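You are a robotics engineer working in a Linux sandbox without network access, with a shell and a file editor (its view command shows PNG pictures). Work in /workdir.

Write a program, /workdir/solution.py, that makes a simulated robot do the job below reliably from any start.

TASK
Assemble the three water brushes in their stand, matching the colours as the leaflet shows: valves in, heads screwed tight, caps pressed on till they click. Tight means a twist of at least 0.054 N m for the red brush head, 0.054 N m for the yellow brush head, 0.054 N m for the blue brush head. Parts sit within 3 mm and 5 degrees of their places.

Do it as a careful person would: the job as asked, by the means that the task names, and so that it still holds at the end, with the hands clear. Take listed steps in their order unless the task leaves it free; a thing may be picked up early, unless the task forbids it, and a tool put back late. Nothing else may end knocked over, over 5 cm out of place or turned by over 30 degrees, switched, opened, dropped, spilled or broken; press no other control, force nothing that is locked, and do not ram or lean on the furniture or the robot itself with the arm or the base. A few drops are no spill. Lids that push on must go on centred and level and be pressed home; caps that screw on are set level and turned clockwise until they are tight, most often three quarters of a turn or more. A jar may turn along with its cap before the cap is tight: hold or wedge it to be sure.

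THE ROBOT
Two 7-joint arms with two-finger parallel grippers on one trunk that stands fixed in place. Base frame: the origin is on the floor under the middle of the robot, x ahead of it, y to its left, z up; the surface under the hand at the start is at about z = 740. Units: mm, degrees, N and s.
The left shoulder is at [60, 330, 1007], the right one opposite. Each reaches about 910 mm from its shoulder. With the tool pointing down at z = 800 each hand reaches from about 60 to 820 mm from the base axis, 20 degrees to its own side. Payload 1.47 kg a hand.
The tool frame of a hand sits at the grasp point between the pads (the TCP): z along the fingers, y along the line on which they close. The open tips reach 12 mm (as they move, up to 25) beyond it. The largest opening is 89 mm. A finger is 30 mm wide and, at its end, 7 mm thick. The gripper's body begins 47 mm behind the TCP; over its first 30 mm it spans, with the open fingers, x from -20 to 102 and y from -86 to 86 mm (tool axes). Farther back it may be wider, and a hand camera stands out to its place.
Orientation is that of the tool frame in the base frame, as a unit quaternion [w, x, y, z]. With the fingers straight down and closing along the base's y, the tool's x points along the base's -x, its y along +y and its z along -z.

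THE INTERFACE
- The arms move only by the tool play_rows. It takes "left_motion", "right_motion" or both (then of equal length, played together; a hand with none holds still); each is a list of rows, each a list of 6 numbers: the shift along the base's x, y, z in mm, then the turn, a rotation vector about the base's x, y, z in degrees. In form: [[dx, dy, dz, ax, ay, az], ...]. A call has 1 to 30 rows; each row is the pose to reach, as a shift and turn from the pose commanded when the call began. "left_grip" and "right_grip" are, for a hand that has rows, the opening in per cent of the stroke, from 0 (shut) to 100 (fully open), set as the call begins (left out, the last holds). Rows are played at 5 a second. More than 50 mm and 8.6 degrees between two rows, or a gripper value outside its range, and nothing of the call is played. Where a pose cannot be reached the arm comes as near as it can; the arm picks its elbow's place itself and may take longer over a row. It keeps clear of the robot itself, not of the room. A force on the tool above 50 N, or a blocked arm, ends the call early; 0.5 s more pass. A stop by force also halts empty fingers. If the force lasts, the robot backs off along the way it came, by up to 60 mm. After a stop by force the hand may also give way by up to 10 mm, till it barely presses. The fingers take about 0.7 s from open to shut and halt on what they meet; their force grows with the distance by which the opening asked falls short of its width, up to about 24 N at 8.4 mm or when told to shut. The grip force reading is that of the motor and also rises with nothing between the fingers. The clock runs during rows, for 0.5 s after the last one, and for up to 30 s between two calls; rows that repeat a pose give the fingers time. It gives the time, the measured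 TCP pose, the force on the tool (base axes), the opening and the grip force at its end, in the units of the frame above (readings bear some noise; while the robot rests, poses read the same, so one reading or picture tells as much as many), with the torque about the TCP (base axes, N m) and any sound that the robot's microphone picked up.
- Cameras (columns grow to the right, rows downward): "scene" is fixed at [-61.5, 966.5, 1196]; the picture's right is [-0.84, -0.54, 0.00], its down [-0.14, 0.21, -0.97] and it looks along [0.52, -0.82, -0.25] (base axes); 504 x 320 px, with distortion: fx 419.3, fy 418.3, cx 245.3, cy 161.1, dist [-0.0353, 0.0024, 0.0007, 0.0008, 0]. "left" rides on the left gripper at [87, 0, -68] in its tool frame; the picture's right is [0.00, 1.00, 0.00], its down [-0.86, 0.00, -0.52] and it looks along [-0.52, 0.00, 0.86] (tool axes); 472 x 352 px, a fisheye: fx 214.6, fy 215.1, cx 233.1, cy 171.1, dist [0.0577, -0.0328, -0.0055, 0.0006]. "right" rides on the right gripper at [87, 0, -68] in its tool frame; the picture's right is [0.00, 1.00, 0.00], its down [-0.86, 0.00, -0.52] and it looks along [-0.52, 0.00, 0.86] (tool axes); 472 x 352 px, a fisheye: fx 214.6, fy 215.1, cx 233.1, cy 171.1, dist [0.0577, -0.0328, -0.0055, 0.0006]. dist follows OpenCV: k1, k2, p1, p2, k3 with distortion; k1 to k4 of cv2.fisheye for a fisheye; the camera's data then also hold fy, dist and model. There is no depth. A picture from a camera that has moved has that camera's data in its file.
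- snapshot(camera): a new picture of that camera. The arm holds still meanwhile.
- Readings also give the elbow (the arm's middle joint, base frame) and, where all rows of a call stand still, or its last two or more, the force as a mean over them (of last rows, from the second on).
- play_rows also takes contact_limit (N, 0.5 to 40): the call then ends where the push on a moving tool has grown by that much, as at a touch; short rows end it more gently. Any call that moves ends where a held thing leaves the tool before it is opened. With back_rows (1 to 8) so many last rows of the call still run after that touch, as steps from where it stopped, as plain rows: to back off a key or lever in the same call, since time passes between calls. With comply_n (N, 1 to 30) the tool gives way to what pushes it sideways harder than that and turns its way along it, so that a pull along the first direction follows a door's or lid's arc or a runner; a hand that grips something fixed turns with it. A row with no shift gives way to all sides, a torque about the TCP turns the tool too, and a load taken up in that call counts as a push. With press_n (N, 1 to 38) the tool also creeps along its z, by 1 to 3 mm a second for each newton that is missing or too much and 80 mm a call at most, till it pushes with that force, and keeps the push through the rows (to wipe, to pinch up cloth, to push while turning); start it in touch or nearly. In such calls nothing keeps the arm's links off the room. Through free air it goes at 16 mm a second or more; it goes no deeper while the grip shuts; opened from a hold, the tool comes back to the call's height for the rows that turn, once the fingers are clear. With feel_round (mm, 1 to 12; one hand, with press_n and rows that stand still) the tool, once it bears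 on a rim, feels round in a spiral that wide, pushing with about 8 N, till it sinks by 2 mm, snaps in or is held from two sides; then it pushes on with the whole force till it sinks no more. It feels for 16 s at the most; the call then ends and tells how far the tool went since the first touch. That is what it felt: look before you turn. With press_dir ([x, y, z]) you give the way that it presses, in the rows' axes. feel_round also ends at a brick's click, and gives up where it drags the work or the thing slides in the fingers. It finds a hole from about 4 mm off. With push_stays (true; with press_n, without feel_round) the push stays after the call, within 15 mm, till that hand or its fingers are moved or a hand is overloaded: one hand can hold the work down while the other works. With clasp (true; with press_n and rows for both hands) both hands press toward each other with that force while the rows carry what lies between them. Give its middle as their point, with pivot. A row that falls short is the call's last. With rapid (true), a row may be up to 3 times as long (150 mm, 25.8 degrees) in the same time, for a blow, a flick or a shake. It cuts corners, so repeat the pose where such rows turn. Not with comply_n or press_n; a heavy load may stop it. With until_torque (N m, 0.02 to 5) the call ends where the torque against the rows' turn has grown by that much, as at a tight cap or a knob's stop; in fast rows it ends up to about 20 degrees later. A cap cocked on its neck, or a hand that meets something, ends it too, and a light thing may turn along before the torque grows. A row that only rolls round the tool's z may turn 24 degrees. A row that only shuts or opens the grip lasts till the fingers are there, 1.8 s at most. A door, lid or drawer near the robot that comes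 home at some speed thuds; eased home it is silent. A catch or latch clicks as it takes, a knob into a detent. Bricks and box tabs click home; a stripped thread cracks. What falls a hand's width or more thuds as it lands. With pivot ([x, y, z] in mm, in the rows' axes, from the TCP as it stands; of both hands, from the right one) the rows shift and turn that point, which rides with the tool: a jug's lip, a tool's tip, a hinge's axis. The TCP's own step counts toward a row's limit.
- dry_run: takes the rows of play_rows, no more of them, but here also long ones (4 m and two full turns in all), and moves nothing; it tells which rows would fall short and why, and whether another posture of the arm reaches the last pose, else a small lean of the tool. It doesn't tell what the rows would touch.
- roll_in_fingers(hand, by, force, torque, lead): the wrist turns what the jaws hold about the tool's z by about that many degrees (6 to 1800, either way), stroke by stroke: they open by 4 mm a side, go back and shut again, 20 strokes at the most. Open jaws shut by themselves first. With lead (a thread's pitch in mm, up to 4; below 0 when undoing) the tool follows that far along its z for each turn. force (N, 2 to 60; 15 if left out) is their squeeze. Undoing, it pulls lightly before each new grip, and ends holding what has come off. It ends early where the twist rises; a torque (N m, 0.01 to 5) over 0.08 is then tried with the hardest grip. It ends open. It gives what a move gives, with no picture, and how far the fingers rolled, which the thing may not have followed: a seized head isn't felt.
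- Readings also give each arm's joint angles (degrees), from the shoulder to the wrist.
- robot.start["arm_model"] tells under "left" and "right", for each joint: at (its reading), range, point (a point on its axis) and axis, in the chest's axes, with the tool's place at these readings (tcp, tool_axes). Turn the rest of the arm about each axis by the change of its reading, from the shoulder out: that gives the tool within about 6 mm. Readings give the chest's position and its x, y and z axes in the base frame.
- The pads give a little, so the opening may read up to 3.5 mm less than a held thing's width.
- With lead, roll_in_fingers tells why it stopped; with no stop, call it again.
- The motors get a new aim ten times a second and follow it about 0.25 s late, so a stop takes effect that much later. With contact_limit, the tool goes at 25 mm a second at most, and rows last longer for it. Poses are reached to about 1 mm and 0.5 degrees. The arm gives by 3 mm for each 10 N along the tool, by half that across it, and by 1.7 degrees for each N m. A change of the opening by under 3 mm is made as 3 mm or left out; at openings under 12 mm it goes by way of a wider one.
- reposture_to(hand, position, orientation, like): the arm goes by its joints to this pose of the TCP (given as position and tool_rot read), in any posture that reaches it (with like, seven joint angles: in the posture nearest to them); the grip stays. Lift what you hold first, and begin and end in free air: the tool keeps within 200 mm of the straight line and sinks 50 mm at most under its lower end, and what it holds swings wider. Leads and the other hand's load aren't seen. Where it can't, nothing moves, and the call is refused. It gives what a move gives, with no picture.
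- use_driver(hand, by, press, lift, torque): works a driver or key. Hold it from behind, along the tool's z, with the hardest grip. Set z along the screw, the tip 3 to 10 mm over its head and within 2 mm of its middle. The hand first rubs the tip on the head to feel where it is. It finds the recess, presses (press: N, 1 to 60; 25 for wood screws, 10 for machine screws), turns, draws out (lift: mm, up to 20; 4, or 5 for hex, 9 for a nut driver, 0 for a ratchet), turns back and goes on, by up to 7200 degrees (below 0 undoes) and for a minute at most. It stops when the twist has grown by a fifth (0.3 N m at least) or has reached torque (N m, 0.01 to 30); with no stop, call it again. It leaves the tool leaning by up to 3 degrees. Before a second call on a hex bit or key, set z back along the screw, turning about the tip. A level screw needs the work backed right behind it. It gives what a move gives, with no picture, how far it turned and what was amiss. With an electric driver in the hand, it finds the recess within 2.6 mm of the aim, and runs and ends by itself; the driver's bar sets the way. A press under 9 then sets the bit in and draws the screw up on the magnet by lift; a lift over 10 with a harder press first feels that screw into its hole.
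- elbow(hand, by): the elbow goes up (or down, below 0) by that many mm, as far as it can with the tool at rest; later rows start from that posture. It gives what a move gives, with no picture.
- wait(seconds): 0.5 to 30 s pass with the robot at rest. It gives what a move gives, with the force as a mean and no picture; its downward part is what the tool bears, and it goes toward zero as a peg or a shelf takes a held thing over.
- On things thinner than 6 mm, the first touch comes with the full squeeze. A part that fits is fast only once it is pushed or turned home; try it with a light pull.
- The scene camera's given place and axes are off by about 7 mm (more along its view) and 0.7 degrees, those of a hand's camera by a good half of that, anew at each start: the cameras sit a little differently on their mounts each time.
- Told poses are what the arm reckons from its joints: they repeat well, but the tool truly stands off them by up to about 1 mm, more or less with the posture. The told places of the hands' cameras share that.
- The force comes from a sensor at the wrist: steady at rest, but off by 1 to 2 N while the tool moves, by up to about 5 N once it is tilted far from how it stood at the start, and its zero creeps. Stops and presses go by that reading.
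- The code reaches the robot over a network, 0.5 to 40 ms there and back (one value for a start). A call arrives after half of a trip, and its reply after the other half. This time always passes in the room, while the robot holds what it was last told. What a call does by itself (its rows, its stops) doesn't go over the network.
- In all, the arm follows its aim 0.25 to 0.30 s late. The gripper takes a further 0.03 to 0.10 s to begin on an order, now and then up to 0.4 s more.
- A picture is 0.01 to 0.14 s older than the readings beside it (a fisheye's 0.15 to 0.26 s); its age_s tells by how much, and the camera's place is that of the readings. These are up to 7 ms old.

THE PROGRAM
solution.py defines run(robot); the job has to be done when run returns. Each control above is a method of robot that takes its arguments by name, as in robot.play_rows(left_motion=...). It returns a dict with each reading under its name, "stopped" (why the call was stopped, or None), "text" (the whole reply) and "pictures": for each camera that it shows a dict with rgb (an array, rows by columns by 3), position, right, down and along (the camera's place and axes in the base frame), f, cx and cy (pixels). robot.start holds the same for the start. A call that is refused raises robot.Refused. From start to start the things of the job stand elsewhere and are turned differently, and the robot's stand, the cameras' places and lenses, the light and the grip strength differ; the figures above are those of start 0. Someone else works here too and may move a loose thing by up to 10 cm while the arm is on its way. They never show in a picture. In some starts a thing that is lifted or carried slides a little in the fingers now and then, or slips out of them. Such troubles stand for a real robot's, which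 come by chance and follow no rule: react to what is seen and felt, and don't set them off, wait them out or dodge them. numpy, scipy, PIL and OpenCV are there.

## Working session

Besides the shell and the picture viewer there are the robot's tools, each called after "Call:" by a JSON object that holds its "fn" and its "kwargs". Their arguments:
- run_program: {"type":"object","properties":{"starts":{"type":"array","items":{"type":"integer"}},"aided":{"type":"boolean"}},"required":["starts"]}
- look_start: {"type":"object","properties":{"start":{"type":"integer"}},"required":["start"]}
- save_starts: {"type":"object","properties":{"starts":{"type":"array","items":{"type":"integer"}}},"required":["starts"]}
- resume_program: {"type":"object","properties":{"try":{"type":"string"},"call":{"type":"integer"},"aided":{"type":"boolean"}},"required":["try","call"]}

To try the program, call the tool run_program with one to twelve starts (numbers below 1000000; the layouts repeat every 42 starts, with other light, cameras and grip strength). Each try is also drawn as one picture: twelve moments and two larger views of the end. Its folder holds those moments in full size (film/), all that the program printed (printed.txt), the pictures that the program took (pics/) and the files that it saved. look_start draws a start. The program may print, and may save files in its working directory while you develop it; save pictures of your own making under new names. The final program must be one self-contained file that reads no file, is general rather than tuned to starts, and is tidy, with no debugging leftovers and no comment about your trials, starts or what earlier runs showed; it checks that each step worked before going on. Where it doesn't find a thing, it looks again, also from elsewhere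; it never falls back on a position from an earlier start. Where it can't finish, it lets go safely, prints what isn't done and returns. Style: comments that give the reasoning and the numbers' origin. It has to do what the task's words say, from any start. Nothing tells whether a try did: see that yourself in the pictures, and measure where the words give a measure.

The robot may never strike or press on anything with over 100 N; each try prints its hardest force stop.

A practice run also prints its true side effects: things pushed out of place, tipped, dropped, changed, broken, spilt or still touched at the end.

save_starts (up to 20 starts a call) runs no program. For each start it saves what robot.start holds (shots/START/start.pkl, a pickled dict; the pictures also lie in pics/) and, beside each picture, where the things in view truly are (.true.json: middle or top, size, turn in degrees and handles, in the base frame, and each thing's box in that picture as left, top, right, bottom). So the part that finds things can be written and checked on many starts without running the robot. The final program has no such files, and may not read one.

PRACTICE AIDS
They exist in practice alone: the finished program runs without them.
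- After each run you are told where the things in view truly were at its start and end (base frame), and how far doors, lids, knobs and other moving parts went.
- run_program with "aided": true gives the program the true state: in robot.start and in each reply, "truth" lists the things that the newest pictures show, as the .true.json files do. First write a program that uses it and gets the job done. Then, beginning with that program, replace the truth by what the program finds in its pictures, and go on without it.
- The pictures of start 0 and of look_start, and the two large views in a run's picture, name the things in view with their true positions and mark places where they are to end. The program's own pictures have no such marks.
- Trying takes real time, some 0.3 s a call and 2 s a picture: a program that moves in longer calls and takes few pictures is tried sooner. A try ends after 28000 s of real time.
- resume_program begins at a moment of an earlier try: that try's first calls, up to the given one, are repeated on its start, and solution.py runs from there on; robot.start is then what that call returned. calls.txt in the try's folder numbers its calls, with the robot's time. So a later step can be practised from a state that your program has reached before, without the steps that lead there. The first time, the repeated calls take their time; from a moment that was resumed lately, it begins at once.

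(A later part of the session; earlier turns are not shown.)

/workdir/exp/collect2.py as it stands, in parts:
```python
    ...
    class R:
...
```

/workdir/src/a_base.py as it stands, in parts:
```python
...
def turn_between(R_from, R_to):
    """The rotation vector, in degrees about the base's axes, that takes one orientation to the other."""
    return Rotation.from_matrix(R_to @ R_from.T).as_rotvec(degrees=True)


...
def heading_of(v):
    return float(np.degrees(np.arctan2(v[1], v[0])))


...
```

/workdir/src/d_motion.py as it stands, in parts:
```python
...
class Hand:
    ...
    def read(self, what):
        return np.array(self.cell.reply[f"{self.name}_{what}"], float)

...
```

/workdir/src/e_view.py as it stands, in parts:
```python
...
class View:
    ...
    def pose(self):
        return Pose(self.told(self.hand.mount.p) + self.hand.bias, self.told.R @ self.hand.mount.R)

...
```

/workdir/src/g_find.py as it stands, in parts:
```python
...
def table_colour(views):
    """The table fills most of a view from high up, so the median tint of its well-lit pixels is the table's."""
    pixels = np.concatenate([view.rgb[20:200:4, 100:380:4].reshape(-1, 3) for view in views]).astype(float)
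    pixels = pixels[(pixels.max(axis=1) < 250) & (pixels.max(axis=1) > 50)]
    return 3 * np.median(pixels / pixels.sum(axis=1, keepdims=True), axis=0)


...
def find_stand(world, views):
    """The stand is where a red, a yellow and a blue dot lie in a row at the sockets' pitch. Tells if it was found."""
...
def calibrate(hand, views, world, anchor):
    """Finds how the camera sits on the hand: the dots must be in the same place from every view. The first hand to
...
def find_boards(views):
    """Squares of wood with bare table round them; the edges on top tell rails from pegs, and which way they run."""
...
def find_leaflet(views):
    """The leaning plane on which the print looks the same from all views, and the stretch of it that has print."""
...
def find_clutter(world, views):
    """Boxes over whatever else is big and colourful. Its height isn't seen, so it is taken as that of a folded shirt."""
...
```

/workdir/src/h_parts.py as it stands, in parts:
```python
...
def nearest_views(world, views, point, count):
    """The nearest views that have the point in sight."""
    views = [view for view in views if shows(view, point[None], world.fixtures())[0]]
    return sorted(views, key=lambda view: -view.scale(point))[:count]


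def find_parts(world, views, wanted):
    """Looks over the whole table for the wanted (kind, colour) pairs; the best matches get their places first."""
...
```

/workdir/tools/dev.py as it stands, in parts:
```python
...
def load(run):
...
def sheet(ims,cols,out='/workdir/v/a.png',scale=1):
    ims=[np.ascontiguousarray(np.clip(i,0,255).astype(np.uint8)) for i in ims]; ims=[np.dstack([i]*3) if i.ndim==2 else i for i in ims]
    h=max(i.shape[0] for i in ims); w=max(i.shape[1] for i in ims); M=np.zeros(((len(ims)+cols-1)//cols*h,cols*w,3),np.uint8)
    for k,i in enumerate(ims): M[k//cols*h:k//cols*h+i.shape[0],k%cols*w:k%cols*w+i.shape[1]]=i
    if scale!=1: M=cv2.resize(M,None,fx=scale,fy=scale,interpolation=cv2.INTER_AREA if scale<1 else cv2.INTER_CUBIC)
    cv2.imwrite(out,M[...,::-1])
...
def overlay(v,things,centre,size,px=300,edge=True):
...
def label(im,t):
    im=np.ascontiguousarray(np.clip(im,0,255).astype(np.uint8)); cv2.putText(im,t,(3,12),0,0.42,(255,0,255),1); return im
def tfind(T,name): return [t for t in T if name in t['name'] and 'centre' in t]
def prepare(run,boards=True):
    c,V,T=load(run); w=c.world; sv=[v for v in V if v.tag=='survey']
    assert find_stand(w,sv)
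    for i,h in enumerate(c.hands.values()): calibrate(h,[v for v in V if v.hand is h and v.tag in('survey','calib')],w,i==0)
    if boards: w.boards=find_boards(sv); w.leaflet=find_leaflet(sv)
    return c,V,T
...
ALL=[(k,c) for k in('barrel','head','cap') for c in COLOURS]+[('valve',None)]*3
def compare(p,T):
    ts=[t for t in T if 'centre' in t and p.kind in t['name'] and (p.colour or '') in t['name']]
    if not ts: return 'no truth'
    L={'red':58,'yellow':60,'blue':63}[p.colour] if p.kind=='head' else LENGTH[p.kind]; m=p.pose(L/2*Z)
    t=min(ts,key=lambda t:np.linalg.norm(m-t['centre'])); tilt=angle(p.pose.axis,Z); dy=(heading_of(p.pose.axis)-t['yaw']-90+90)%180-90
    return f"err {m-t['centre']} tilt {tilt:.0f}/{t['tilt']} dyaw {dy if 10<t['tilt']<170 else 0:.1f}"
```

View /workdir/v/lay0.png

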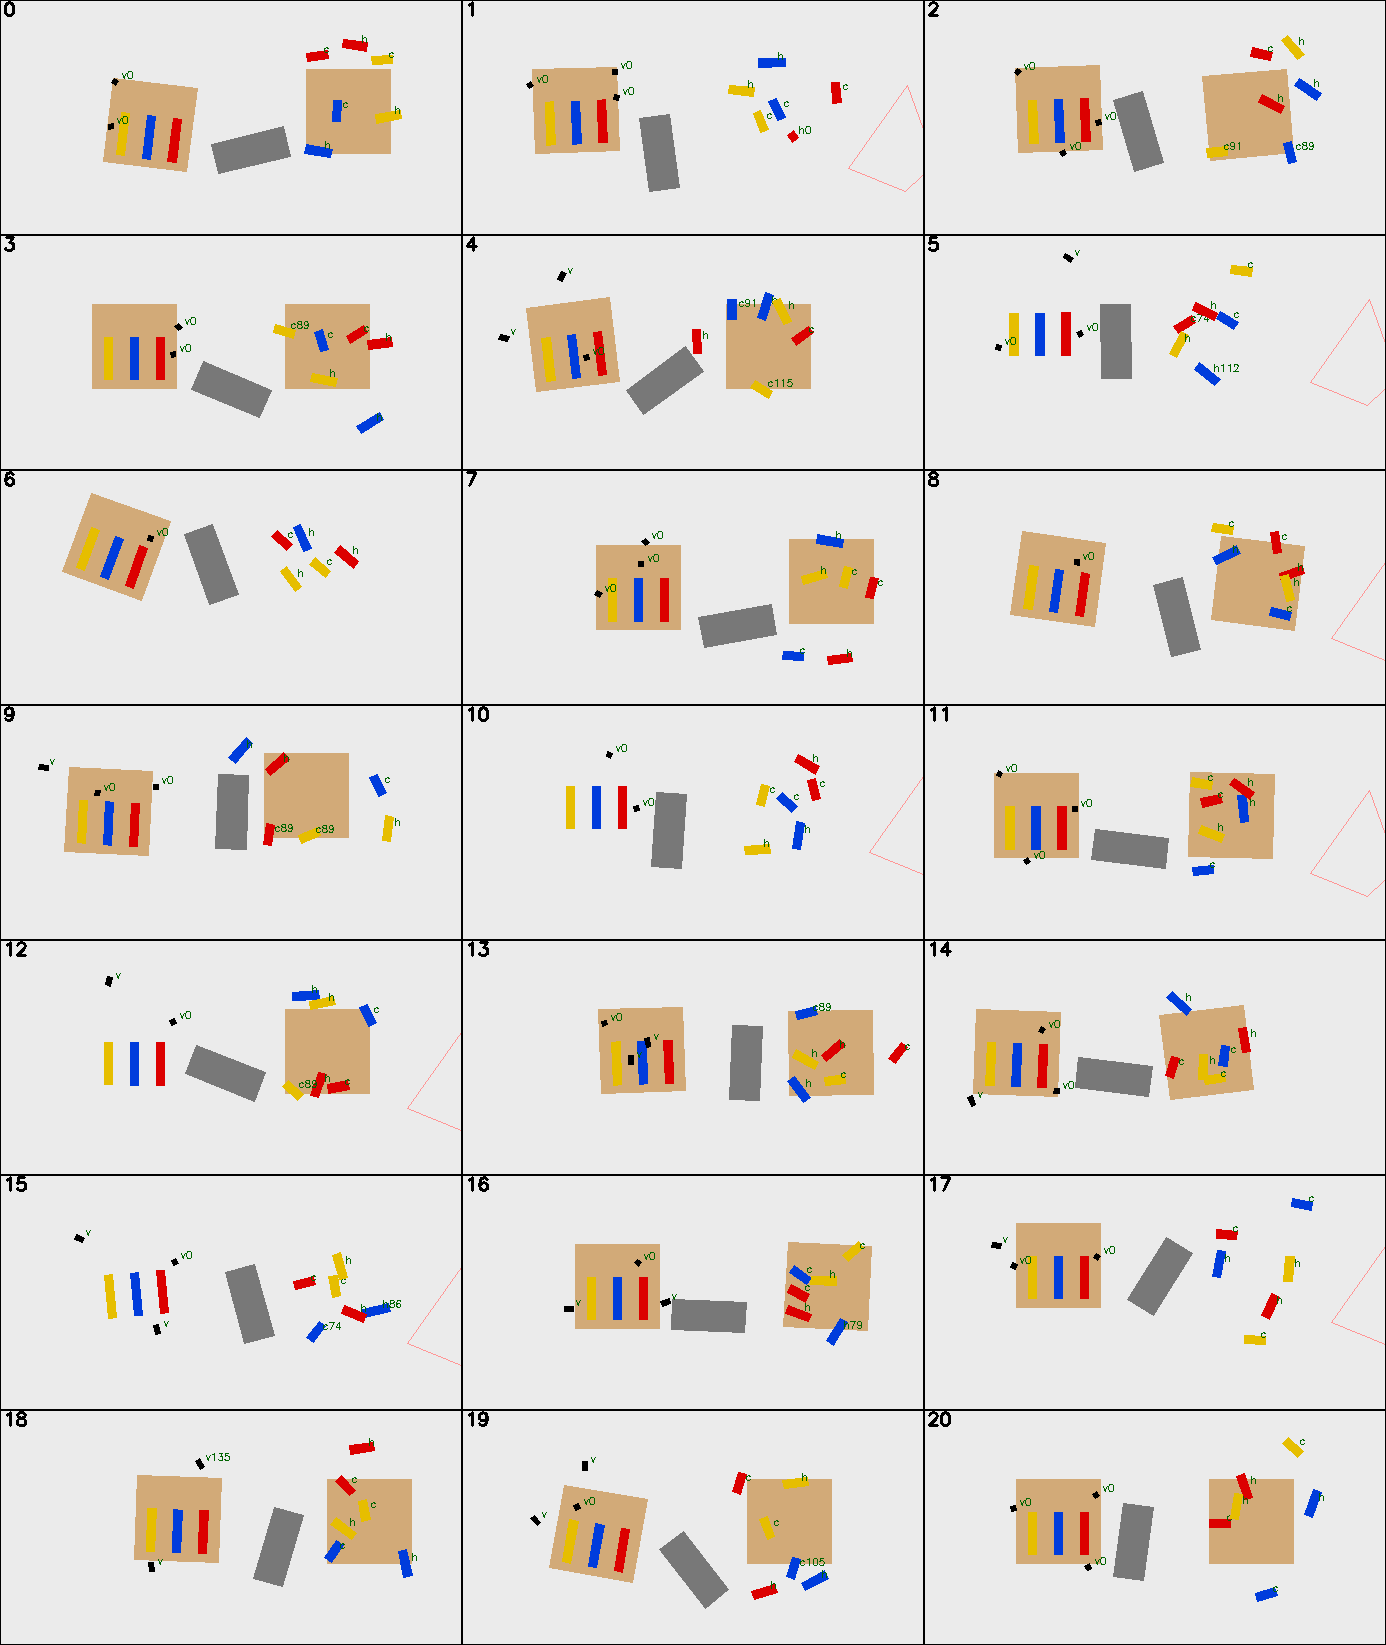

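```bash
cd /workdir && cat tools/lib0.py | head -150; ls runs; cat tools/dump.py tools/zoom.py; cat exp/t4.py exp/t6.py
```

```text
import numpy as np, cv2, pickle, time
from scipy.spatial.transform import Rotation as Rot
np.set_printoptions(precision=2, suppress=True, linewidth=200)
def q2R(q): return Rot.from_quat([q[1],q[2],q[3],q[0]]).as_matrix()
def R2q(R):
    q=Rot.from_matrix(R).as_quat(); return [float(q[3]),float(q[0]),float(q[1]),float(q[2])]
DOWN=np.diag([-1.,1,-1])
def Rz(a): return Rot.from_euler('z',a,degrees=True).as_matrix()
def Ry(a): return Rot.from_euler('y',a,degrees=True).as_matrix()
def Rx(a): return Rot.from_euler('x',a,degrees=True).as_matrix()
def ori(yaw=0,tilt=0):
    # tilt>0: fingers point towards +x (before yaw); camera (at -x) goes lower
    return Rz(yaw)@Ry(-tilt)@DOWN
class Bot:
    def __init__(s,robot):
        s.r=robot; s.last=robot.start; s.log=[]
        s.cmd={h:(np.array(s.last[h+'_position'],float),q2R(s.last[h+'_tool_rot'])) for h in('left','right')}
    def pose(s,h): return np.array(s.last[h+'_position'],float),q2R(s.last[h+'_tool_rot'])
    def sync(s,h): s.cmd[h]=s.pose(h)
    def rows(s,h,p,R,step=40,astep=8):
        p0,R0=s.cmd[h]; d=np.array(p,float)-p0; w=Rot.from_matrix(R@R0.T).as_rotvec(degrees=True)
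        n=max(1,int(np.ceil(max(np.linalg.norm(d)/step,np.linalg.norm(w)/astep))))
        return [[float(v) for v in np.r_[d,w]*(i+1)/n] for i in range(n)]
    def move(s,h,p,R=None,grip=None,step=40,astep=8,hold=0,**kw):
        if R is None: R=s.cmd[h][1]
        while True:
            rows=s.rows(h,p,R,step,astep); done=len(rows)+hold<=30
            rows=(rows+[rows[-1]]*hold)[:30]
            a={h+'_motion':rows}
            if grip is not None: a[h+'_grip']=grip
            s.last=s.r.play_rows(**a,**kw)
            p0,R0=s.cmd[h]; s.cmd[h]=(p0+rows[-1][:3],Rot.from_rotvec(rows[-1][3:],degrees=True).as_matrix()@R0)
            if s.last['stopped'] or 'press_n' in kw or 'comply_n' in kw:
                s.sync(h); break
            if done: break
        return s.last
    def show(s,h,tag=''):
        L=s.last; p,R=s.pose(h); pc,Rc=s.cmd[h]
        print(tag,h,'t',L['clock'],'p',p,'err',p-pc,Rot.from_matrix(R@Rc.T).as_rotvec(degrees=True),'F',L[h+'_wrist_force'],'T',L[h+'_torque'],'w',L[h+'_width'],L[h+'_grip_force'],'stop',L['stopped'],{k:v for k,v in L.items() if 'sound' in k})
    def snap(s,cam,tag=''):
        r=s.r.snapshot(camera=cam); pic=r['pictures'][cam]
        s.log.append(dict(tag=tag,cam=cam,pic=pic,read={k:v for k,v in s.last.items() if k not in('pictures','truth')},truth=r.get('truth')))
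        return pic
    def save(s): pickle.dump(s.log,open('log.pkl','wb'))
    def look(s,h,target,dist,yaw,tilt,tag='',px=0):
        # put the camera's axis on target
        R=ori(yaw,tilt); c=np.array([87,0,-68.]); a=Ry(-px)@np.array([-0.516,0,0.857])
        s.move(h,np.array(target,float)-R@(c+a*dist),R); s.show(h,tag); return s.snap(h,tag)
class Arm:
    def __init__(s,m,chest):
        s.at=np.array(m['at']); s.rng=np.array(m['range']); s.pt=np.array(m['point'])+chest; s.ax=np.array(m['axis'])
        s.ax/=np.linalg.norm(s.ax,axis=1)[:,None]
        s.tcp=np.array(m['tcp'])+chest; s.R=Rot.from_matrix(np.array(m['tool_axes']).T).as_matrix()
        s.K=[np.array([[0,-a[2],a[1]],[a[2],0,-a[0]],[-a[1],a[0],0]]) for a in s.ax]; s.K2=[k@k for k in s.K]
    def fk(s,q):
        R=np.eye(3); t=np.zeros(3); P=np.empty((7,3)); A=np.empty((7,3)); d=np.radians(q-s.at)
        for i in range(7):
            P[i]=R@s.pt[i]+t; A[i]=R@s.ax[i]
            R=R@(np.eye(3)+np.sin(d[i])*s.K[i]+(1-np.cos(d[i]))*s.K2[i]); t=P[i]-R@s.pt[i]
        return R@s.tcp+t,R@s.R,P,A
    def ik(s,p,R,q0,it=60,margin=4):
        q=np.array(q0,float)
        for k in range(it):
            p1,R1,P,A=s.fk(q)
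            e=np.r_[p-p1,200*cv2.Rodrigues(R@R1.T)[0].ravel()]
            n=np.linalg.norm(e)
            if n<0.5: return q
            J=np.vstack([np.cross(A,p1-P).T,200*A.T]); e*=min(1,120/n)
            q=np.clip(q+np.degrees(J.T@np.linalg.solve(J@J.T+200*np.eye(6),e)),s.rng[:,0]+margin,s.rng[:,1]-margin)
        return None
class Cam:
    def __init__(s,pic):
        s.rgb=pic['rgb']; s.p=np.array(pic['position'],float)
        s.R=Rot.from_matrix(np.array([pic['right'],pic['down'],pic['along']],float).T).as_matrix()
        s.f=np.array([pic['f'],pic['fy']]); s.c=np.array([pic['cx'],pic['cy']]); s.k=np.array(pic['dist'],float)
    def project(s,P):
        v=(np.asarray(P,float)-s.p)@s.R; r=np.hypot(v[...,0],v[...,1])+1e-9; t=np.arctan2(r,v[...,2]); t2=t*t
        td=t*(1+t2*(s.k[0]+t2*(s.k[1]+t2*(s.k[2]+t2*s.k[3]))))
        return v[...,:2]*(td/r)[...,None]*s.f+s.c
    def ray(s,uv):
        m=(np.asarray(uv,float)-s.c)/s.f; td=np.linalg.norm(m,axis=-1)+1e-9; t=td.copy()
        for _ in range(8):
            t2=t*t; t=td/(1+t2*(s.k[0]+t2*(s.k[1]+t2*(s.k[2]+t2*s.k[3]))))
        return np.concatenate([m*(np.sin(t)/td)[...,None],np.cos(t)[...,None]],-1)@s.R.T
    def on_z(s,uv,z):
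        d=s.ray(uv); return s.p+d*((z-s.p[2])/d[...,2])[...,None]
    def ortho(s,o,u,v,w,h,res,grid=0):
        X,Y=np.meshgrid((np.arange(int(w/res))+.5)*res-w/2,(np.arange(int(h/res))+.5)*res-h/2)
        uv=s.project(np.array(o,float)+X[...,None]*np.array(u)+Y[...,None]*np.array(v)).astype(np.float32)
        im=cv2.remap(s.rgb,uv[...,0],uv[...,1],cv2.INTER_CUBIC)
        if grid:
            for x in np.arange(-(w//2//grid)*grid,w/2,grid):
                for y in np.arange(-(h//2//grid)*grid,h/2,grid):
                    cv2.circle(im,(int((x+w/2)/res),int((y+h/2)/res)),2 if x==0 or y==0 else 1,(0,255,0),-1)
        return im
def save(f,im): cv2.imwrite(f,np.ascontiguousarray(im[...,::-1]))
Z=np.array([0,0,1.])
def unit(v): v=np.array(v,float); return v/np.linalg.norm(v)
def hv(a): return Rz(a)[:,0]
def frame(z,x):
    z=unit(z); x=unit(x-z*(x@z)); return np.array([x,np.cross(z,x),z]).T
def tipz(w): return -30+np.sqrt(55**2-(w/2-9)**2)
class Bot2(Bot):
    def __init__(s,robot):
        super().__init__(robot); s.rng=np.random.default_rng(0)
        s.arms={}
        if 'arm_model' in robot.start: m=robot.start['arm_model']
        else: m=pickle.load(open('/workdir/shots/0/start.pkl','rb'))['arm_model']
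        s.arms={h:Arm(m[h],np.array(robot.start['chest position'])) for h in('left','right')}
    def q(s,h): return np.array(s.last[h+'_joint angles'])
    def best(s,h,p,R):
        A=s.arms[h]; out=[]; rng=s.rng
        for k in range(25):
            q0=s.q(h) if k==0 else np.array([rng.uniform(-90,90),rng.uniform(0,60),rng.uniform(-60,60),rng.uniform(60,130),rng.uniform(-120,120),rng.uniform(-30,100),rng.uniform(-120,120)])
            q=A.ik(p,R,q0,margin=12)
            if q is not None:
                P=A.fk(q)[2]; out.append((np.linalg.norm(q-s.q(h))*0.5+np.abs(q[[2,4,6]]).sum()*0.5+2*max(0,1100-P[3,2])+5*max(0,860-P[4,2]),q))
        return min(out,key=lambda o:o[0])[1]
    def hop(s,h,q,p=None,R=None,d=0):
        if p is None: p,R=s.arms[h].fk(q)[:2]
        try:
            s.last=s.r.reposture_to(hand=h,position=[float(v) for v in p],orientation=R2q(R),like=[float(v) for v in q]); s.sync(h)
        except s.r.Refused as e:
            q0=s.q(h); P=np.array([s.arms[h].fk(q0+(q-q0)*t)[0] for t in np.linspace(0,1,7)])
            print('refused',d,q0,q,P.round().tolist())
            if d>=2: raise
            s.hop(h,(q0+q)/2,d=d+1); s.hop(h,q,p,R,d+1)
    def go(s,h,p,R):
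        q=s.best(h,p,R); s.hop(h,q,p,R); s.show(h,'go')
    def wait(s,t=0.5): s.last=s.r.wait(seconds=t)
    def campose(s,target,dist,az,el,up=1):
        # camera axis towards target with heading az, looking down by el
        a=hv(az)*np.cos(np.radians(el))-Z*np.sin(np.radians(el))
        Rc=frame(a,np.cross(a,Z) if el<89 else np.cross(hv(az),Z))
        if up<0: Rc=Rc@Rz(180)
        Rtc=np.array([[0,1,0],[-.857,0,-.516],[-.516,0,.857]]).T
        R=Rot.from_matrix(Rc@Rtc.T).as_matrix()
        return np.array(target,float)-a*dist-R@[87,0,-68],R
def tr(b,*keys):
    r=b.r.snapshot(camera='scene')
    for t in r['truth']:
        if any(k in t['name'] for k in keys): print('   ',{k:v for k,v in t.items() if k not in('box','size')})
def short(r):
    return ' | '.join(l for l in r['text'].split('\n') if not l.startswith(('left_','right_','chest','clock','left joints','right joints','stops so')))
def pick_lying(b,h,g,a,tdeg,rad,op):
    t=np.radians(tdeg); R=frame(-Z*np.cos(t)-a*np.sin(t),a)
    depth=25-(rad-2-15*np.sin(t))/np.cos(t); p=g-R[:,2]*depth
    b.go(h,p+Z*110,R); b.move(h,p+Z*40,R,grip=op); b.snap(h,'pre')
    b.move(h,p,R,step=10,contact_limit=4); b.show(h,'down')
    b.move(h,p,R,grip=0,hold=3); b.show(h,'shut')
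002_start1
005_start42
006_start42
007_start42
008_start42
009_start42
010_start42
011_start42
012_start42
013_start13
014_start13
015_start18
015_start3
015_start4
016_start0
016_start1
016_start10
016_start11
016_start12
016_start13
016_start2
016_start5
016_start6
016_start7
016_start8
016_start9
import sys,pickle,cv2,numpy as np
# dump.py run out filter cols scale
d=pickle.load(open(sys.argv[1]+'/log.pkl','rb')); L=d['log'] if isinstance(d,dict) else d
flt=sys.argv[3].split(','); cols=int(sys.argv[4]); s=float(sys.argv[5]); ims=[]
for i,e in enumerate(L):
    if any(f in str(e['tag']) or f==str(i) for f in flt if not f.isdigit()) or str(i) in flt:
        a=np.ascontiguousarray(e['pic']['rgb'][...,::-1]); a=cv2.resize(a,None,fx=s,fy=s,interpolation=cv2.INTER_CUBIC if s>1 else cv2.INTER_AREA)
        t=e['tag']; t=' '.join(t[:2]) if isinstance(t,tuple) else t
        cv2.putText(a,f'{i} {e["cam"]} {t}',(3,12),0,0.45,(0,255,0),1); ims.append(a)
h=max(i.shape[0] for i in ims); w=max(i.shape[1] for i in ims); rows=(len(ims)+cols-1)//cols
M=np.zeros((rows*h,cols*w,3),np.uint8)
for k,i in enumerate(ims): M[k//cols*h:k//cols*h+i.shape[0],k%cols*w:k%cols*w+i.shape[1]]=i
cv2.imwrite(sys.argv[2],M)
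import sys,pickle,cv2,numpy as np
sys.path.insert(0,'/workdir/tools'); from lib0 import *
# zoom.py out filter size runs...
ims=[]
for r in sys.argv[4:]:
    d=pickle.load(open(r+'/log.pkl','rb'))
    for i,e in enumerate(d['log']):
        if isinstance(e['tag'],tuple) and sys.argv[2] in e['tag'][1]:
            c=Cam(e['pic']); o=np.array(e['tag'][2]); ray=unit(o-c.p); u=unit(np.cross(ray,-c.R[:,1])); v=np.cross(ray,u); S=float(sys.argv[3])
            a=np.ascontiguousarray(c.ortho(o,u,v,S,S,S/240)[:240,:240,::-1]); a=cv2.resize(a,(240,240))
            cv2.putText(a,f'{r[-2:]} {i} {e["tag"][0]}',(3,12),0,0.45,(0,255,0),1); ims.append(a)
cols=7; rows=(len(ims)+cols-1)//cols; M=np.zeros((rows*240,cols*240,3),np.uint8)
for k,i in enumerate(ims): M[k//cols*240:k//cols*240+240,k%cols*240:k%cols*240+240]=i
cv2.imwrite(sys.argv[1],M)
exec(open('/workdir/tools/dev.py').read())
ims=[]
for r in ('015_start3','015_start4','015_start18'):
    c,V,T=prepare(r); w=c.world; sv=[v for v in V if v.tag=='survey']
    L=w.leaflet; print(r,[(round(heading_of(b.pose.R[:,0])),b.railed) for b in w.boards],'leaflet',L.p+96.5*unit(-L.axis*[1,1,0]),heading_of(L.R[:,0]),[(t['centre'],t['yaw']) for t in tfind(T,'leaflet')])
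    t=time.time(); P=find_parts(w,sv,ALL); print(time.time()-t)
    for p in P:
        print(' ',str(p).ljust(14),round(p.score,2),round(p.sure,2),compare(p,T))
        ims.append(label(overlay(max(sv,key=lambda v:v.scale(p.middle)*v.at('free',p.middle)),[p],p.middle,120 if p.kind=='barrel' else 100 if p.kind=='head' else 70,150),str(p)))
sheet(ims,12)
exec(open('/workdir/tools/dev.py').read())
ims=[]; out=[]
for r in sys.argv[1:]:
    c,V,T=prepare(r); w=c.world; sv=[v for v in V if v.tag=='survey']
    t=time.time(); P=find_parts(w,sv,ALL); print(r,time.time()-t)
    tags=sorted({v.tag[1:] for v in V if isinstance(v.tag,tuple)})
    for n,cc in tags:
        vs=[v for v in V if isinstance(v.tag,tuple) and v.tag[1:]==(n,cc)]
        p=min((p for p in P if p.kind in n and (p.colour or '') in n),key=lambda p:np.linalg.norm(p.middle-cc))
        if np.linalg.norm(p.middle-cc)>30: p=Part(p.kind,p.colour,lay(p.kind,np.array(cc),X)); print('   missed',n)
        sc,m,a=search(w,p.kind,p.colour,p.middle,vs,6); q,sup=identify(p.kind,p.colour,m,a,vs,w.fixtures()); out.append((r,q,vs))
        print(' ',str(q).ljust(14),round(sc,2),round(sup,2),round(q.sure,2),compare(q,T),'turned',round(angle(p.pose.axis,q.pose.axis)))
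        ims+=[label(overlay(v,[q],q.middle+(q.pose.axis*14 if q.kind=='head' else 0),{'barrel':120,'head':80,'cap':70,'valve':36}[q.kind],200),str(q)) for v in vs[:2]]
sheet(ims,10)

sheet([overlay(v,[q],q.pose(z*Z),45,330) for r,q,vs in out if q.kind=='barrel' for v in vs for z in (10,92)],6,'/workdir/v/b.png')
```

```bash
cd /workdir && python - <<'E'
import pickle
s=pickle.load(open('shots/0/start.pkl','rb'))
print(s['arm_model']['left']['range'], s['arm_model']['right']['range'])
print([k for k in s if k not in('pictures',)])
E
tail -30 runs/011_start42/printed.txt | cut -c1-400; tail -12 runs/011_start42/calls.txt | cut -c1-250; cat shots/0/pics/000_scene.true.json | head -60 | tr -d ' \n' | cut -c1-900
```

```text
[[-175.0, 175.0], [-116.0, 118.0], [-175.0, 175.0], [-3.0, 181.0], [-175.0, 175.0], [-95.0, 178.0], [-175.0, 175.0]] [[-175.0, 175.0], [-116.0, 118.0], [-175.0, 175.0], [-3.0, 181.0], [-175.0, 175.0], [-95.0, 178.0], [-175.0, 175.0]]
['stopped', 'text', 'clock', 'left_position', 'left_tool_rot', 'left_wrist_force', 'left_torque', 'left_width', 'left_grip_force', 'left_joint angles', 'left_elbow', 'right_position', 'right_tool_rot', 'right_wrist_force', 'right_torque', 'right_width', 'right_grip_force', 'right_joint angles', 'right_elbow', 'chest position', 'chest axes', 'arm_model']
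feel right t 128.1 p [509.4  -9.1 874.9] err [0. 0. 0.] [0. 0. 0.] F [-0.3, 0.8, 7.0] T [0.13, -0.04, -0.02] w 19.2 26.8 stop None {}
the right tool went since the first touch: [0.5, -2.5, -0.4] | the left wrist leant on something, up to 13 N
    {'name': 'blue brush head', 'centre': [524.0, 2.0, 881.0], 'yaw': -121.0, 'tilt': 1, 'foot_top_z': [849.0, 913.0]}
    {'name': 'blue brush head', 'centre': [524.0, 6.0, 876.0], 'yaw': -122.0, 'tilt': 0, 'foot_top_z': [844.0, 907.0]}
go right t 135.2 p [523.5   6.2 969.7] err [0. 0. 0.] [0. 0. 0.] F [-0.8, -0.1, 0.2] T [0.01, -0.13, -0.01] w 35.3 0.1 stop None {}
round right t 139.4 p [524.5   5.9 879.1] err [ 0.5 -0.1  0.1] [0. 0. 0.] F [-0.1, -0.3, 0.1] T [0.04, -0.02, -0.01] w 35.3 0.0 stop None {}
roll right t 147.0 p [523.9   6.9 878.7] err [0. 0. 0.] [0. 0. 0.] F [-0.1, -0.2, -0.1] T [0.02, -0.02, -0.01] w 29.3 0.1 stop None {}
the left wrist leant on something, up to 12 N | fingers rolled: 120.0 | strokes: 2
    {'name': 'blue brush head', 'centre': [524.0, 5.0, 875.0], 'yaw': 118.0, 'tilt': 0, 'foot_top_z': [844.0, 907.0]}
roll right t 166.1 p [524.2   6.8 878.4] err [0. 0. 0.] [0. 0. 0.] F [-0.3, 0.0, 0.2] T [-0.01, -0.04, -0.02] w 29.3 0.1 stop None {}
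the left wrist leant on something, up to 12 N | fingers rolled: 120.0 | strokes: 2
    {'name': 'blue brush head', 'centre': [524.0, 6.0, 874.0], 'yaw': -1.0, 'tilt': 0, 'foot_top_z': [843.0, 906.0]}
roll right t 186.3 p [523.9   7.4 878.2] err [0. 0. 0.] [0. 0. 0.] F [-0.4, -0.4, -0.3] T [0.05, -0.06, -0.02] w 29.3 0.0 stop None {}
the left wrist leant on something, up to 12 N | fingers rolled: 120.0 | strokes: 2
    {'name': 'blue brush head', 'centre': [524.0, 6.0, 874.0], 'yaw': -120.0, 'tilt': 0, 'foot_top_z': [842.0, 905.0]}
roll right t 206.5 p [523.7   6.8 878.4] err [0. 0. 0.] [0. 0. 0.] F [-0.4, -0.1, 0.0] T [0.01, -0.06, -0.02] w 29.3 0.1 stop None {}
the left wrist leant on something, up to 13 N | fingers rolled: 120.0 | strokes: 2
    {'name': 'blue brush head', 'centre': [524.0, 6.0, 873.0], 'yaw': 123.0, 'tilt': 0, 'foot_top_z': [842.0, 905.0]}
roll right t 226.4 p [523.5   6.4 878.7] err [0. 0. 0.] [0. 0. 0.] F [-0.7, 0.5, -0.1] T [-0.08, -0.1, -0.02] w 29.3 0.1 stop None {}
the left wrist leant on something, up to 13 N | fingers rolled: 120.0 | strokes: 2
    {'name': 'blue brush head', 'centre': [524.0, 6.0, 872.0], 'yaw': 4.0, 'tilt': 0, 'foot_top_z': [841.0, 904.0]}
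roll right t 245.7 p [522.5   6.4 878.5] err [0. 0. 0.] [0. 0. 0.] F [-0.2, 0.1, 0.2] T [-0.02, -0.02, -0.02] w 29.3 0.0 stop None {}
the left wrist leant on something, up to 12 N | fingers rolled: 120.0 | strokes: 2
    {'name': 'blue brush head', 'centre': [524.0, 5.0, 872.0], 'yaw': -115.0, 'tilt': 0, 'foot_top_z': [840.0, 903.0]}
roll right t 265.1 p [522.3   6.2 877.7] err [0. 0. 0.] [0. 0. 0.] F [-0.3, 0.1, -0.2] T [-0.02, -0.05, -0.02] w 29.5 0.1 stop None {}
the left wrist leant on something, up to 12 N | fingers rolled: 120.0 | strokes: 2
    {'name': 'blue brush head', 'centre': [524.0, 5.0, 871.0], 'yaw': 128.0, 'tilt': 0, 'foot_top_z': [840.0, 903.0]}
roll right t 285.3 p [522.1   6.1 877.3] err [0. 0. 0.] [0. 0. 0.] F [-0.6, 0.0, -0.5] T [0.0, -0.09, -0.01] w 29.5 0.2 stop None {}
the left wrist leant on something, up to 12 N | fingers rolled: 120.0 | strokes: 2
    {'name': 'blue brush head', 'centre': [524.0, 5.0, 870.0], 'yaw': 11.0, 'tilt': 0, 'foot_top_z': [839.0, 902.0]}
95 206.5 s snapshot
96 206.5 s snapshot
97 226.4 s roll_in_fingers
98 226.4 s snapshot
99 245.7 s roll_in_fingers
100 245.7 s snapshot
101 245.7 s snapshot
102 265.1 s roll_in_fingers
103 265.1 s snapshot
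104 285.3 s roll_in_fingers
105 285.3 s snapshot
106 285.3 s snapshot
{"time_s":0.0,"things":[{"name":"waterbrushstand","centre":[542.0,-48.0,758.0],"size":[176.0,72.0,36.0],"yaw":104.0,"tilt":0,"foot_top_z":[740.0,776.0],"box":[239,186,279,219]},{"name":"redwaterbrushbarrel","centre":[566.0,134.0,768.0],"size":[20.0,15.0,102.0],"yaw":-97.0,"tilt":90,"foot_top_z":[761.0,776.0],"box":[203,209,234,224]},{"name":"yellowwaterbrushbarrel","centre":[581.0,257.0,768.0],"size":[20.0,15.0,102.0],"yaw":-97.0,"tilt":90,"foot_top_z":[761.0,776.0],"box":[168,223,200,240]},{"name":"flowvalve","centre":[705.0,276.0,760.0],"size":[12.0,12.0,22.0],"yaw":-31.0,"tilt":0,"foot_top_z":[749.0,771.0],"box":[140,221,145,230]},{"name":"bluewaterbrushbarrel","centre":[573.0,195.0,768.0],"size":[20.0,15.0,102.0],"yaw":-97.0,"tilt":90,"foot_top_z":[761.0,776.0],"box":[186,215,218,231]},{"name":"flowvalve","centre":[599.0,286.0,760.0],"size":[12.0,12.0,22.0],"yaw":6.0,"tilt":0,"foot_t
```

```bash
cd /workdir && cat > exp/t8.py <<'E'
exec(open('/workdir/tools/dev.py').read())
for r in sys.argv[1:]:
    try:
        c,V,T=prepare(r); w=c.world; sv=[v for v in V if v.tag=='survey']
    except Exception as e: print(r,'fail',e); continue
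    w.loose=find_parts(w,sv,ALL); w.clutter=find_clutter(w,sv)
    print(r,[h.bias for h in c.hands.values()],len(w.boards),len(w.clutter))
    for p in w.loose:
        s=compare(p,T)
        e=np.array([float(x) for x in s[s.index('[')+1:s.index(']')].split()]) if '[' in s else np.ones(3)*99
        if np.linalg.norm(e)>3: print('  ',str(p).ljust(14),round(p.score,2),round(p.sure,2),p.middle,s)
    pickle.dump(w.__dict__ if 0 else dict(stand=(w.stand.p,w.stand.R),slots=w.slots,leaflet=(w.leaflet.p,w.leaflet.R),boards=[(b.pose.p,b.pose.R,b.railed) for b in w.boards],loose=[(p.kind,p.colour,p.pose.p,p.pose.R) for p in w.loose],clutter=[(s.pose.p,s.half) for s in w.clutter]),open(f'/workdir/v/world_{r[4:]}.pkl','wb'))
E
(python exp/t8.py 016_start0 016_start1 016_start2 016_start5 016_start6 016_start7 > /tmp/a.txt &  python exp/t8.py 016_start8 016_start10 016_start11 016_start12 016_start13 015_start3 015_start4 015_start18 > /tmp/b.txt; wait); cat /tmp/a.txt /tmp/b.txt
```

```text
016_start0 [array([ 0.  ,  0.  , -0.62]), array([0.4 , 0.82, 0.21])] 2 18
016_start1 [array([0.  , 0.  , 0.47]), array([-0.56, -0.31,  0.57])] 2 17
016_start2 [array([0.  , 0.  , 0.47]), array([ 0.03,  0.72, -0.62])] 2 18
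016_start5 [array([ 0.  ,  0.  , -0.33]), array([-0.31, -0.35,  0.14])] 2 19
016_start6 fail 
016_start7 fail 
016_start8 [array([ 0. ,  0. , -0.4]), array([-0.19, -0.35, -0.52])] 2 18
016_start10 fail the left camera sees too little of the stand's dots
016_start11 [array([0.  , 0.  , 0.59]), array([-0.5 , -0.52, -0.05])] 2 18
016_start12 [array([ 0.  ,  0.  , -0.39]), array([ 0.01, -0.37,  0.25])] 2 18
   blue head      1.22 0.81 [ 768.24 -194.81  750.83] err [-0.55  1.32  3.03] tilt 86/90 dyaw 1.6
   valve          0.86 0.04 [ 482.94 -504.95  749.83] err [-222.43 -644.43  -11.46] tilt 50/0 dyaw 0.0
016_start13 [array([ 0.  ,  0.  , -0.17]), array([-0.68,  2.62,  0.41])] 2 17
   blue head      1.43 1.15 [ 529.11 -260.87  758.63] err [-0.33  3.14  0.63] tilt 90/90 dyaw 0.1
   red cap        1.43 0.18 [ 628.75 -485.4   749.87] err [-2.25  3.6  -0.13] tilt 90/90 dyaw 0.5
   red head       1.41 0.72 [ 625.21 -318.96  759.04] err [-1.55  3.07  1.04] tilt 90/90 dyaw 0.6
   blue cap       1.4 0.78 [ 724.85 -267.76  757.64] err [-1.15  3.24 -1.36] tilt 90/89 dyaw 0.9
   blue barrel    1.38 0.17 [606.48 122.55 769.03] err [-1.52  2.55  1.03] tilt 90/90 dyaw -0.1
   yellow head    1.36 0.76 [ 622.28 -249.9   758.  ] err [-0.45  3.23 -0.  ] tilt 90/90 dyaw 1.5
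   red barrel     1.25 0.22 [608.29  60.93 768.78] err [-1.71  2.93  0.78] tilt 90/90 dyaw -0.2
   yellow cap     1.24 0.7 [ 565.08 -334.48  759.16] err [-0.92  3.52  0.16] tilt 90/90 dyaw 0.1
   valve          1.13 0.44 [699.77 213.91 762.94] err [-2.23  2.91  0.94] tilt 0/0 dyaw 0.0
   valve          0.92 0.1 [ 477.4  -603.92  747.23] err [-178.47 -713.72   -7.77] tilt 90/90 dyaw 53.4
015_start3 [array([ 0.  ,  0.  , -0.61]), array([-0.19, -0.42,  0.28])] 2 20
015_start4 [array([0.  , 0.  , 0.24]), array([ 0.13, -1.01, -0.76])] 2 18
   red head       1.28 0.01 [630.24  -8.57 751.6 ] err [-31.47  -0.57   1.6 ] tilt 90/90 dyaw 1.7
015_start18 [array([ 0.  ,  0.  , -0.32]), array([-0.38, -0.18, -0.29])] 2 16
   red head       1.37 0.19 [ 806.87 -296.27  750.08] err [-4.66 31.27  0.08] tilt 90/90 dyaw 1.2
   valve          0.95 0.12 [ 477.44 -611.54  748.79] err [-295.4  -686.84   -2.48] tilt 51/135 dyaw 23.9
```

```bash
cd /workdir && cat > exp/t9.py <<'E'
exec(open('/workdir/tools/dev.py').read())
for r in sys.argv[1:]:
    c,V,T=load(r); w=c.world
    print(r,[(t['centre'],t['yaw']) for t in tfind(T,'stand')],[(v.cam[0],v.tag[0]) for v in V])
    for h in c.hands.values():
        own=[v for v in V if v.hand is h and v.tag=='survey']; h.white=table_colour(own); w.slots={}
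        ok=find_stand(w,own); print('  ',h.name,h.white,ok,ok and w.stand([0,4,0]),ok and heading_of(w.stand.R[:,0]),w.slots)
        try:
            calibrate(h,[v for v in V if v.hand is h],w,True); print('     ',w.stand([0,4,0]),h.bias,h.mount.p,turn_between(np.eye(3),h.mount.R))
        except Exception as e: print(e)
E
python exp/t9.py 016_start6 016_start7 016_start10 016_start13 016_start9
```

```text
016_start6 [([675.0, 47.0, 758.0], -160.0)] [('l', 's'), ('l', 's'), ('l', 's'), ('l', 'c'), ('l', 'c'), ('l', 'c'), ('l', 'c'), ('r', 's'), ('r', 's'), ('r', 's'), ('r', 'c'), ('r', 'c')]
   left [1.07 1.04 0.89] True [672.31  55.24 776.  ] 20.743340855375155 {'red': 56.0, 'yellow': 0.0, 'blue': -56.0}
      [674.24  48.27 776.  ] [0.   0.   0.03] [ 1.92 -1.24 -6.03] [0.01 0.35 0.13]
   right [1.02 1.05 0.92] True [675.74  39.86 776.  ] 20.010232321094126 {'red': 56.0, 'yellow': 0.0, 'blue': -56.0}
      [674.45  43.05 776.  ] [0.   0.   0.47] [-3.29  4.31  1.24] [ 0.73  0.14 -0.35]
016_start7 [([529.0, -107.0, 758.0], 100.0)] [('l', 's'), ('l', 's'), ('l', 's'), ('l', 'c'), ('l', 'c'), ('l', 'c'), ('l', 'c'), ('r', 's'), ('r', 's'), ('r', 's'), ('r', 'c'), ('r', 'c'), ('r', 'c'), ('r', 'c')]
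   left [1.08 1.05 0.87] True [ 534.49 -109.04  776.  ] -79.88555269232761 {'red': 56.0, 'yellow': 0.0, 'blue': -56.0}
      [ 529.7  -106.56  776.  ] [ 0.    0.   -0.52] [3.15 3.05 4.87] [-0.21 -0.08  0.11]
   right [1.1  1.03 0.87] False False False {}
the right camera sees too little of the stand's dots
016_start10 [([601.0, 57.0, 758.0], -4.0)] [('l', 's'), ('l', 's'), ('l', 's'), ('l', 'c'), ('l', 'c'), ('l', 'c'), ('l', 'c'), ('r', 's'), ('r', 's'), ('r', 's'), ('r', 'c'), ('r', 'c'), ('r', 'c'), ('r', 'c')]
   left [1.04 1.02 0.93] True [602.5   63.73 776.  ] 175.7802946102553 {'red': 56.0, 'yellow': 0.0, 'blue': -56.0}
      [601.72  57.24 776.  ] [ 0.    0.   -0.18] [-0.67  0.9  -8.8 ] [-0.01  0.22 -0.04]
   right [1.02 1.03 0.96] True [602.7   54.28 776.  ] 175.7219867242995 {'red': 56.0, 'yellow': 0.0, 'blue': -56.0}
      [600.95  57.56 776.  ] [0.   0.   0.25] [-2.21  0.57  3.83] [ 0.03 -0.42 -0.26]
016_start13 [([608.0, -126.0, 758.0], 178.0)] [('l', 's'), ('l', 's'), ('l', 's'), ('l', 'c'), ('l', 'c'), ('r', 's'), ('r', 's'), ('r', 's'), ('r', 'c'), ('r', 'c'), ('r', 'c'), ('r', 'c')]
   left [1.03 1.02 0.95] True [ 612.41 -124.65  776.  ] -2.0719598917599606 {'red': 56.0, 'yellow': 0.0, 'blue': -56.0}
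      [ 606.19 -123.03  776.  ] [ 0.    0.   -0.11] [1.45 8.96 6.07] [0.84 0.06 0.17]
   right [1.05 1.   0.94] True [ 607.25 -129.32  776.  ] -1.4389553599668956 {'red': 56.0, 'yellow': 0.0, 'blue': -56.0}
      [ 607.47 -125.1   776.  ] [0.  0.  0.4] [-4.56  0.57  8.26] [-0.1  -0.44  0.27]
016_start9 [([646.0, -3.0, 758.0], 178.0), ([685.0, 90.0, 758.0], -178.0)] [('l', 's'), ('l', 's'), ('l', 's'), ('l', 'c'), ('l', 'c'), ('l', 'c'), ('l', 'c'), ('r', 's'), ('r', 's'), ('r', 's'), ('r', 'c'), ('r', 'c'), ('r', 'c'), ('r', 'c')]
   left [0.94 1.01 1.05] True [643.5   -1.86 776.  ] -1.946839411615564 {'red': 56.0, 'yellow': 0.0, 'blue': -56.0}
      [644.77  -6.35 776.  ] [0.   0.   1.81] [-1.26  1.06 -5.64] [0.16 0.   0.02]
   right [1.08 1.   0.92] True [684.66  90.67 776.  ] 1.703548485514112 {'red': 56.0, 'yellow': 0.0, 'blue': -56.0}
      [684.8   89.74 776.  ] [0.   0.   0.47] [-0.13 -0.33  2.6 ] [-0.11 -0.11  0.18]
```

```bash
cd /workdir && cat > exp/t10.py <<'E'
exec(open('/workdir/tools/dev.py').read())
def prep(run):
    c,V,T=load(run); w=c.world
    for h in c.hands.values():
        own=[v for v in V if v.hand is h and v.tag=='survey']; h.white=table_colour(own)
        find_stand(w,own); calibrate(h,[v for v in V if v.hand is h],w,True)
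    return c,V,T
ims=[]
for r in ('016_start12','016_start13','016_start6'):
    c,V,T=prep(r); w=c.world; sv=[v for v in V if v.tag=='survey']
    w.boards=find_boards(sv); w.leaflet=find_leaflet(sv)
    P=find_parts(w,sv,[('valve',None)]*3); print([t['centre'] for t in tfind(T,'valve')])
    for p in P:
        print(r,p.middle,p.score)
        for v in nearest_views(w,sv,p.middle,2): ims.append(label(overlay(v,[p],p.middle,120,200),f'{p.score:.2f}'))
c,V,T=load('016_start7')
sheet(ims,6); sheet([v.rgb for v in V if v.cam=='right'][:3],3,'/workdir/v/b.png')
a,b=cv2.imread('/workdir/v/a.png'),cv2.imread('/workdir/v/b.png'); sheet([a[...,::-1],b[...,::-1]],1)
E
python exp/t10.py
```

```text
[[802.0, 290.0, 746.0], [705.0, 138.0, 760.0], [625.0, 334.0, 751.0]]
016_start12 [799.66 290.11 744.1 ] 1.3167533610019373
016_start12 [625.52 333.05 751.35] 1.1596084988210507
016_start12 [ 295.6  -572.62  746.14] 0.8813703421122843
[[702.0, 211.0, 760.0], [614.0, 148.0, 755.0], [655.0, 108.0, 755.0]]
016_start13 [610.42 149.3  755.95] 1.2515596951193784
016_start13 [699.59 212.84 762.64] 1.1223880260868422
016_start13 [297.64 555.68 749.26] 0.9571447983511316
[[829.0, 347.0, 751.0], [775.0, 357.0, 760.0], [736.0, 191.0, 760.0]]
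016_start6 [827.9  347.7  752.81] 1.2933481182973599
016_start6 [774.7  357.65 760.08] 1.1717180935515592
016_start6 [736.02 191.77 761.2 ] 1.0332649726682759
```

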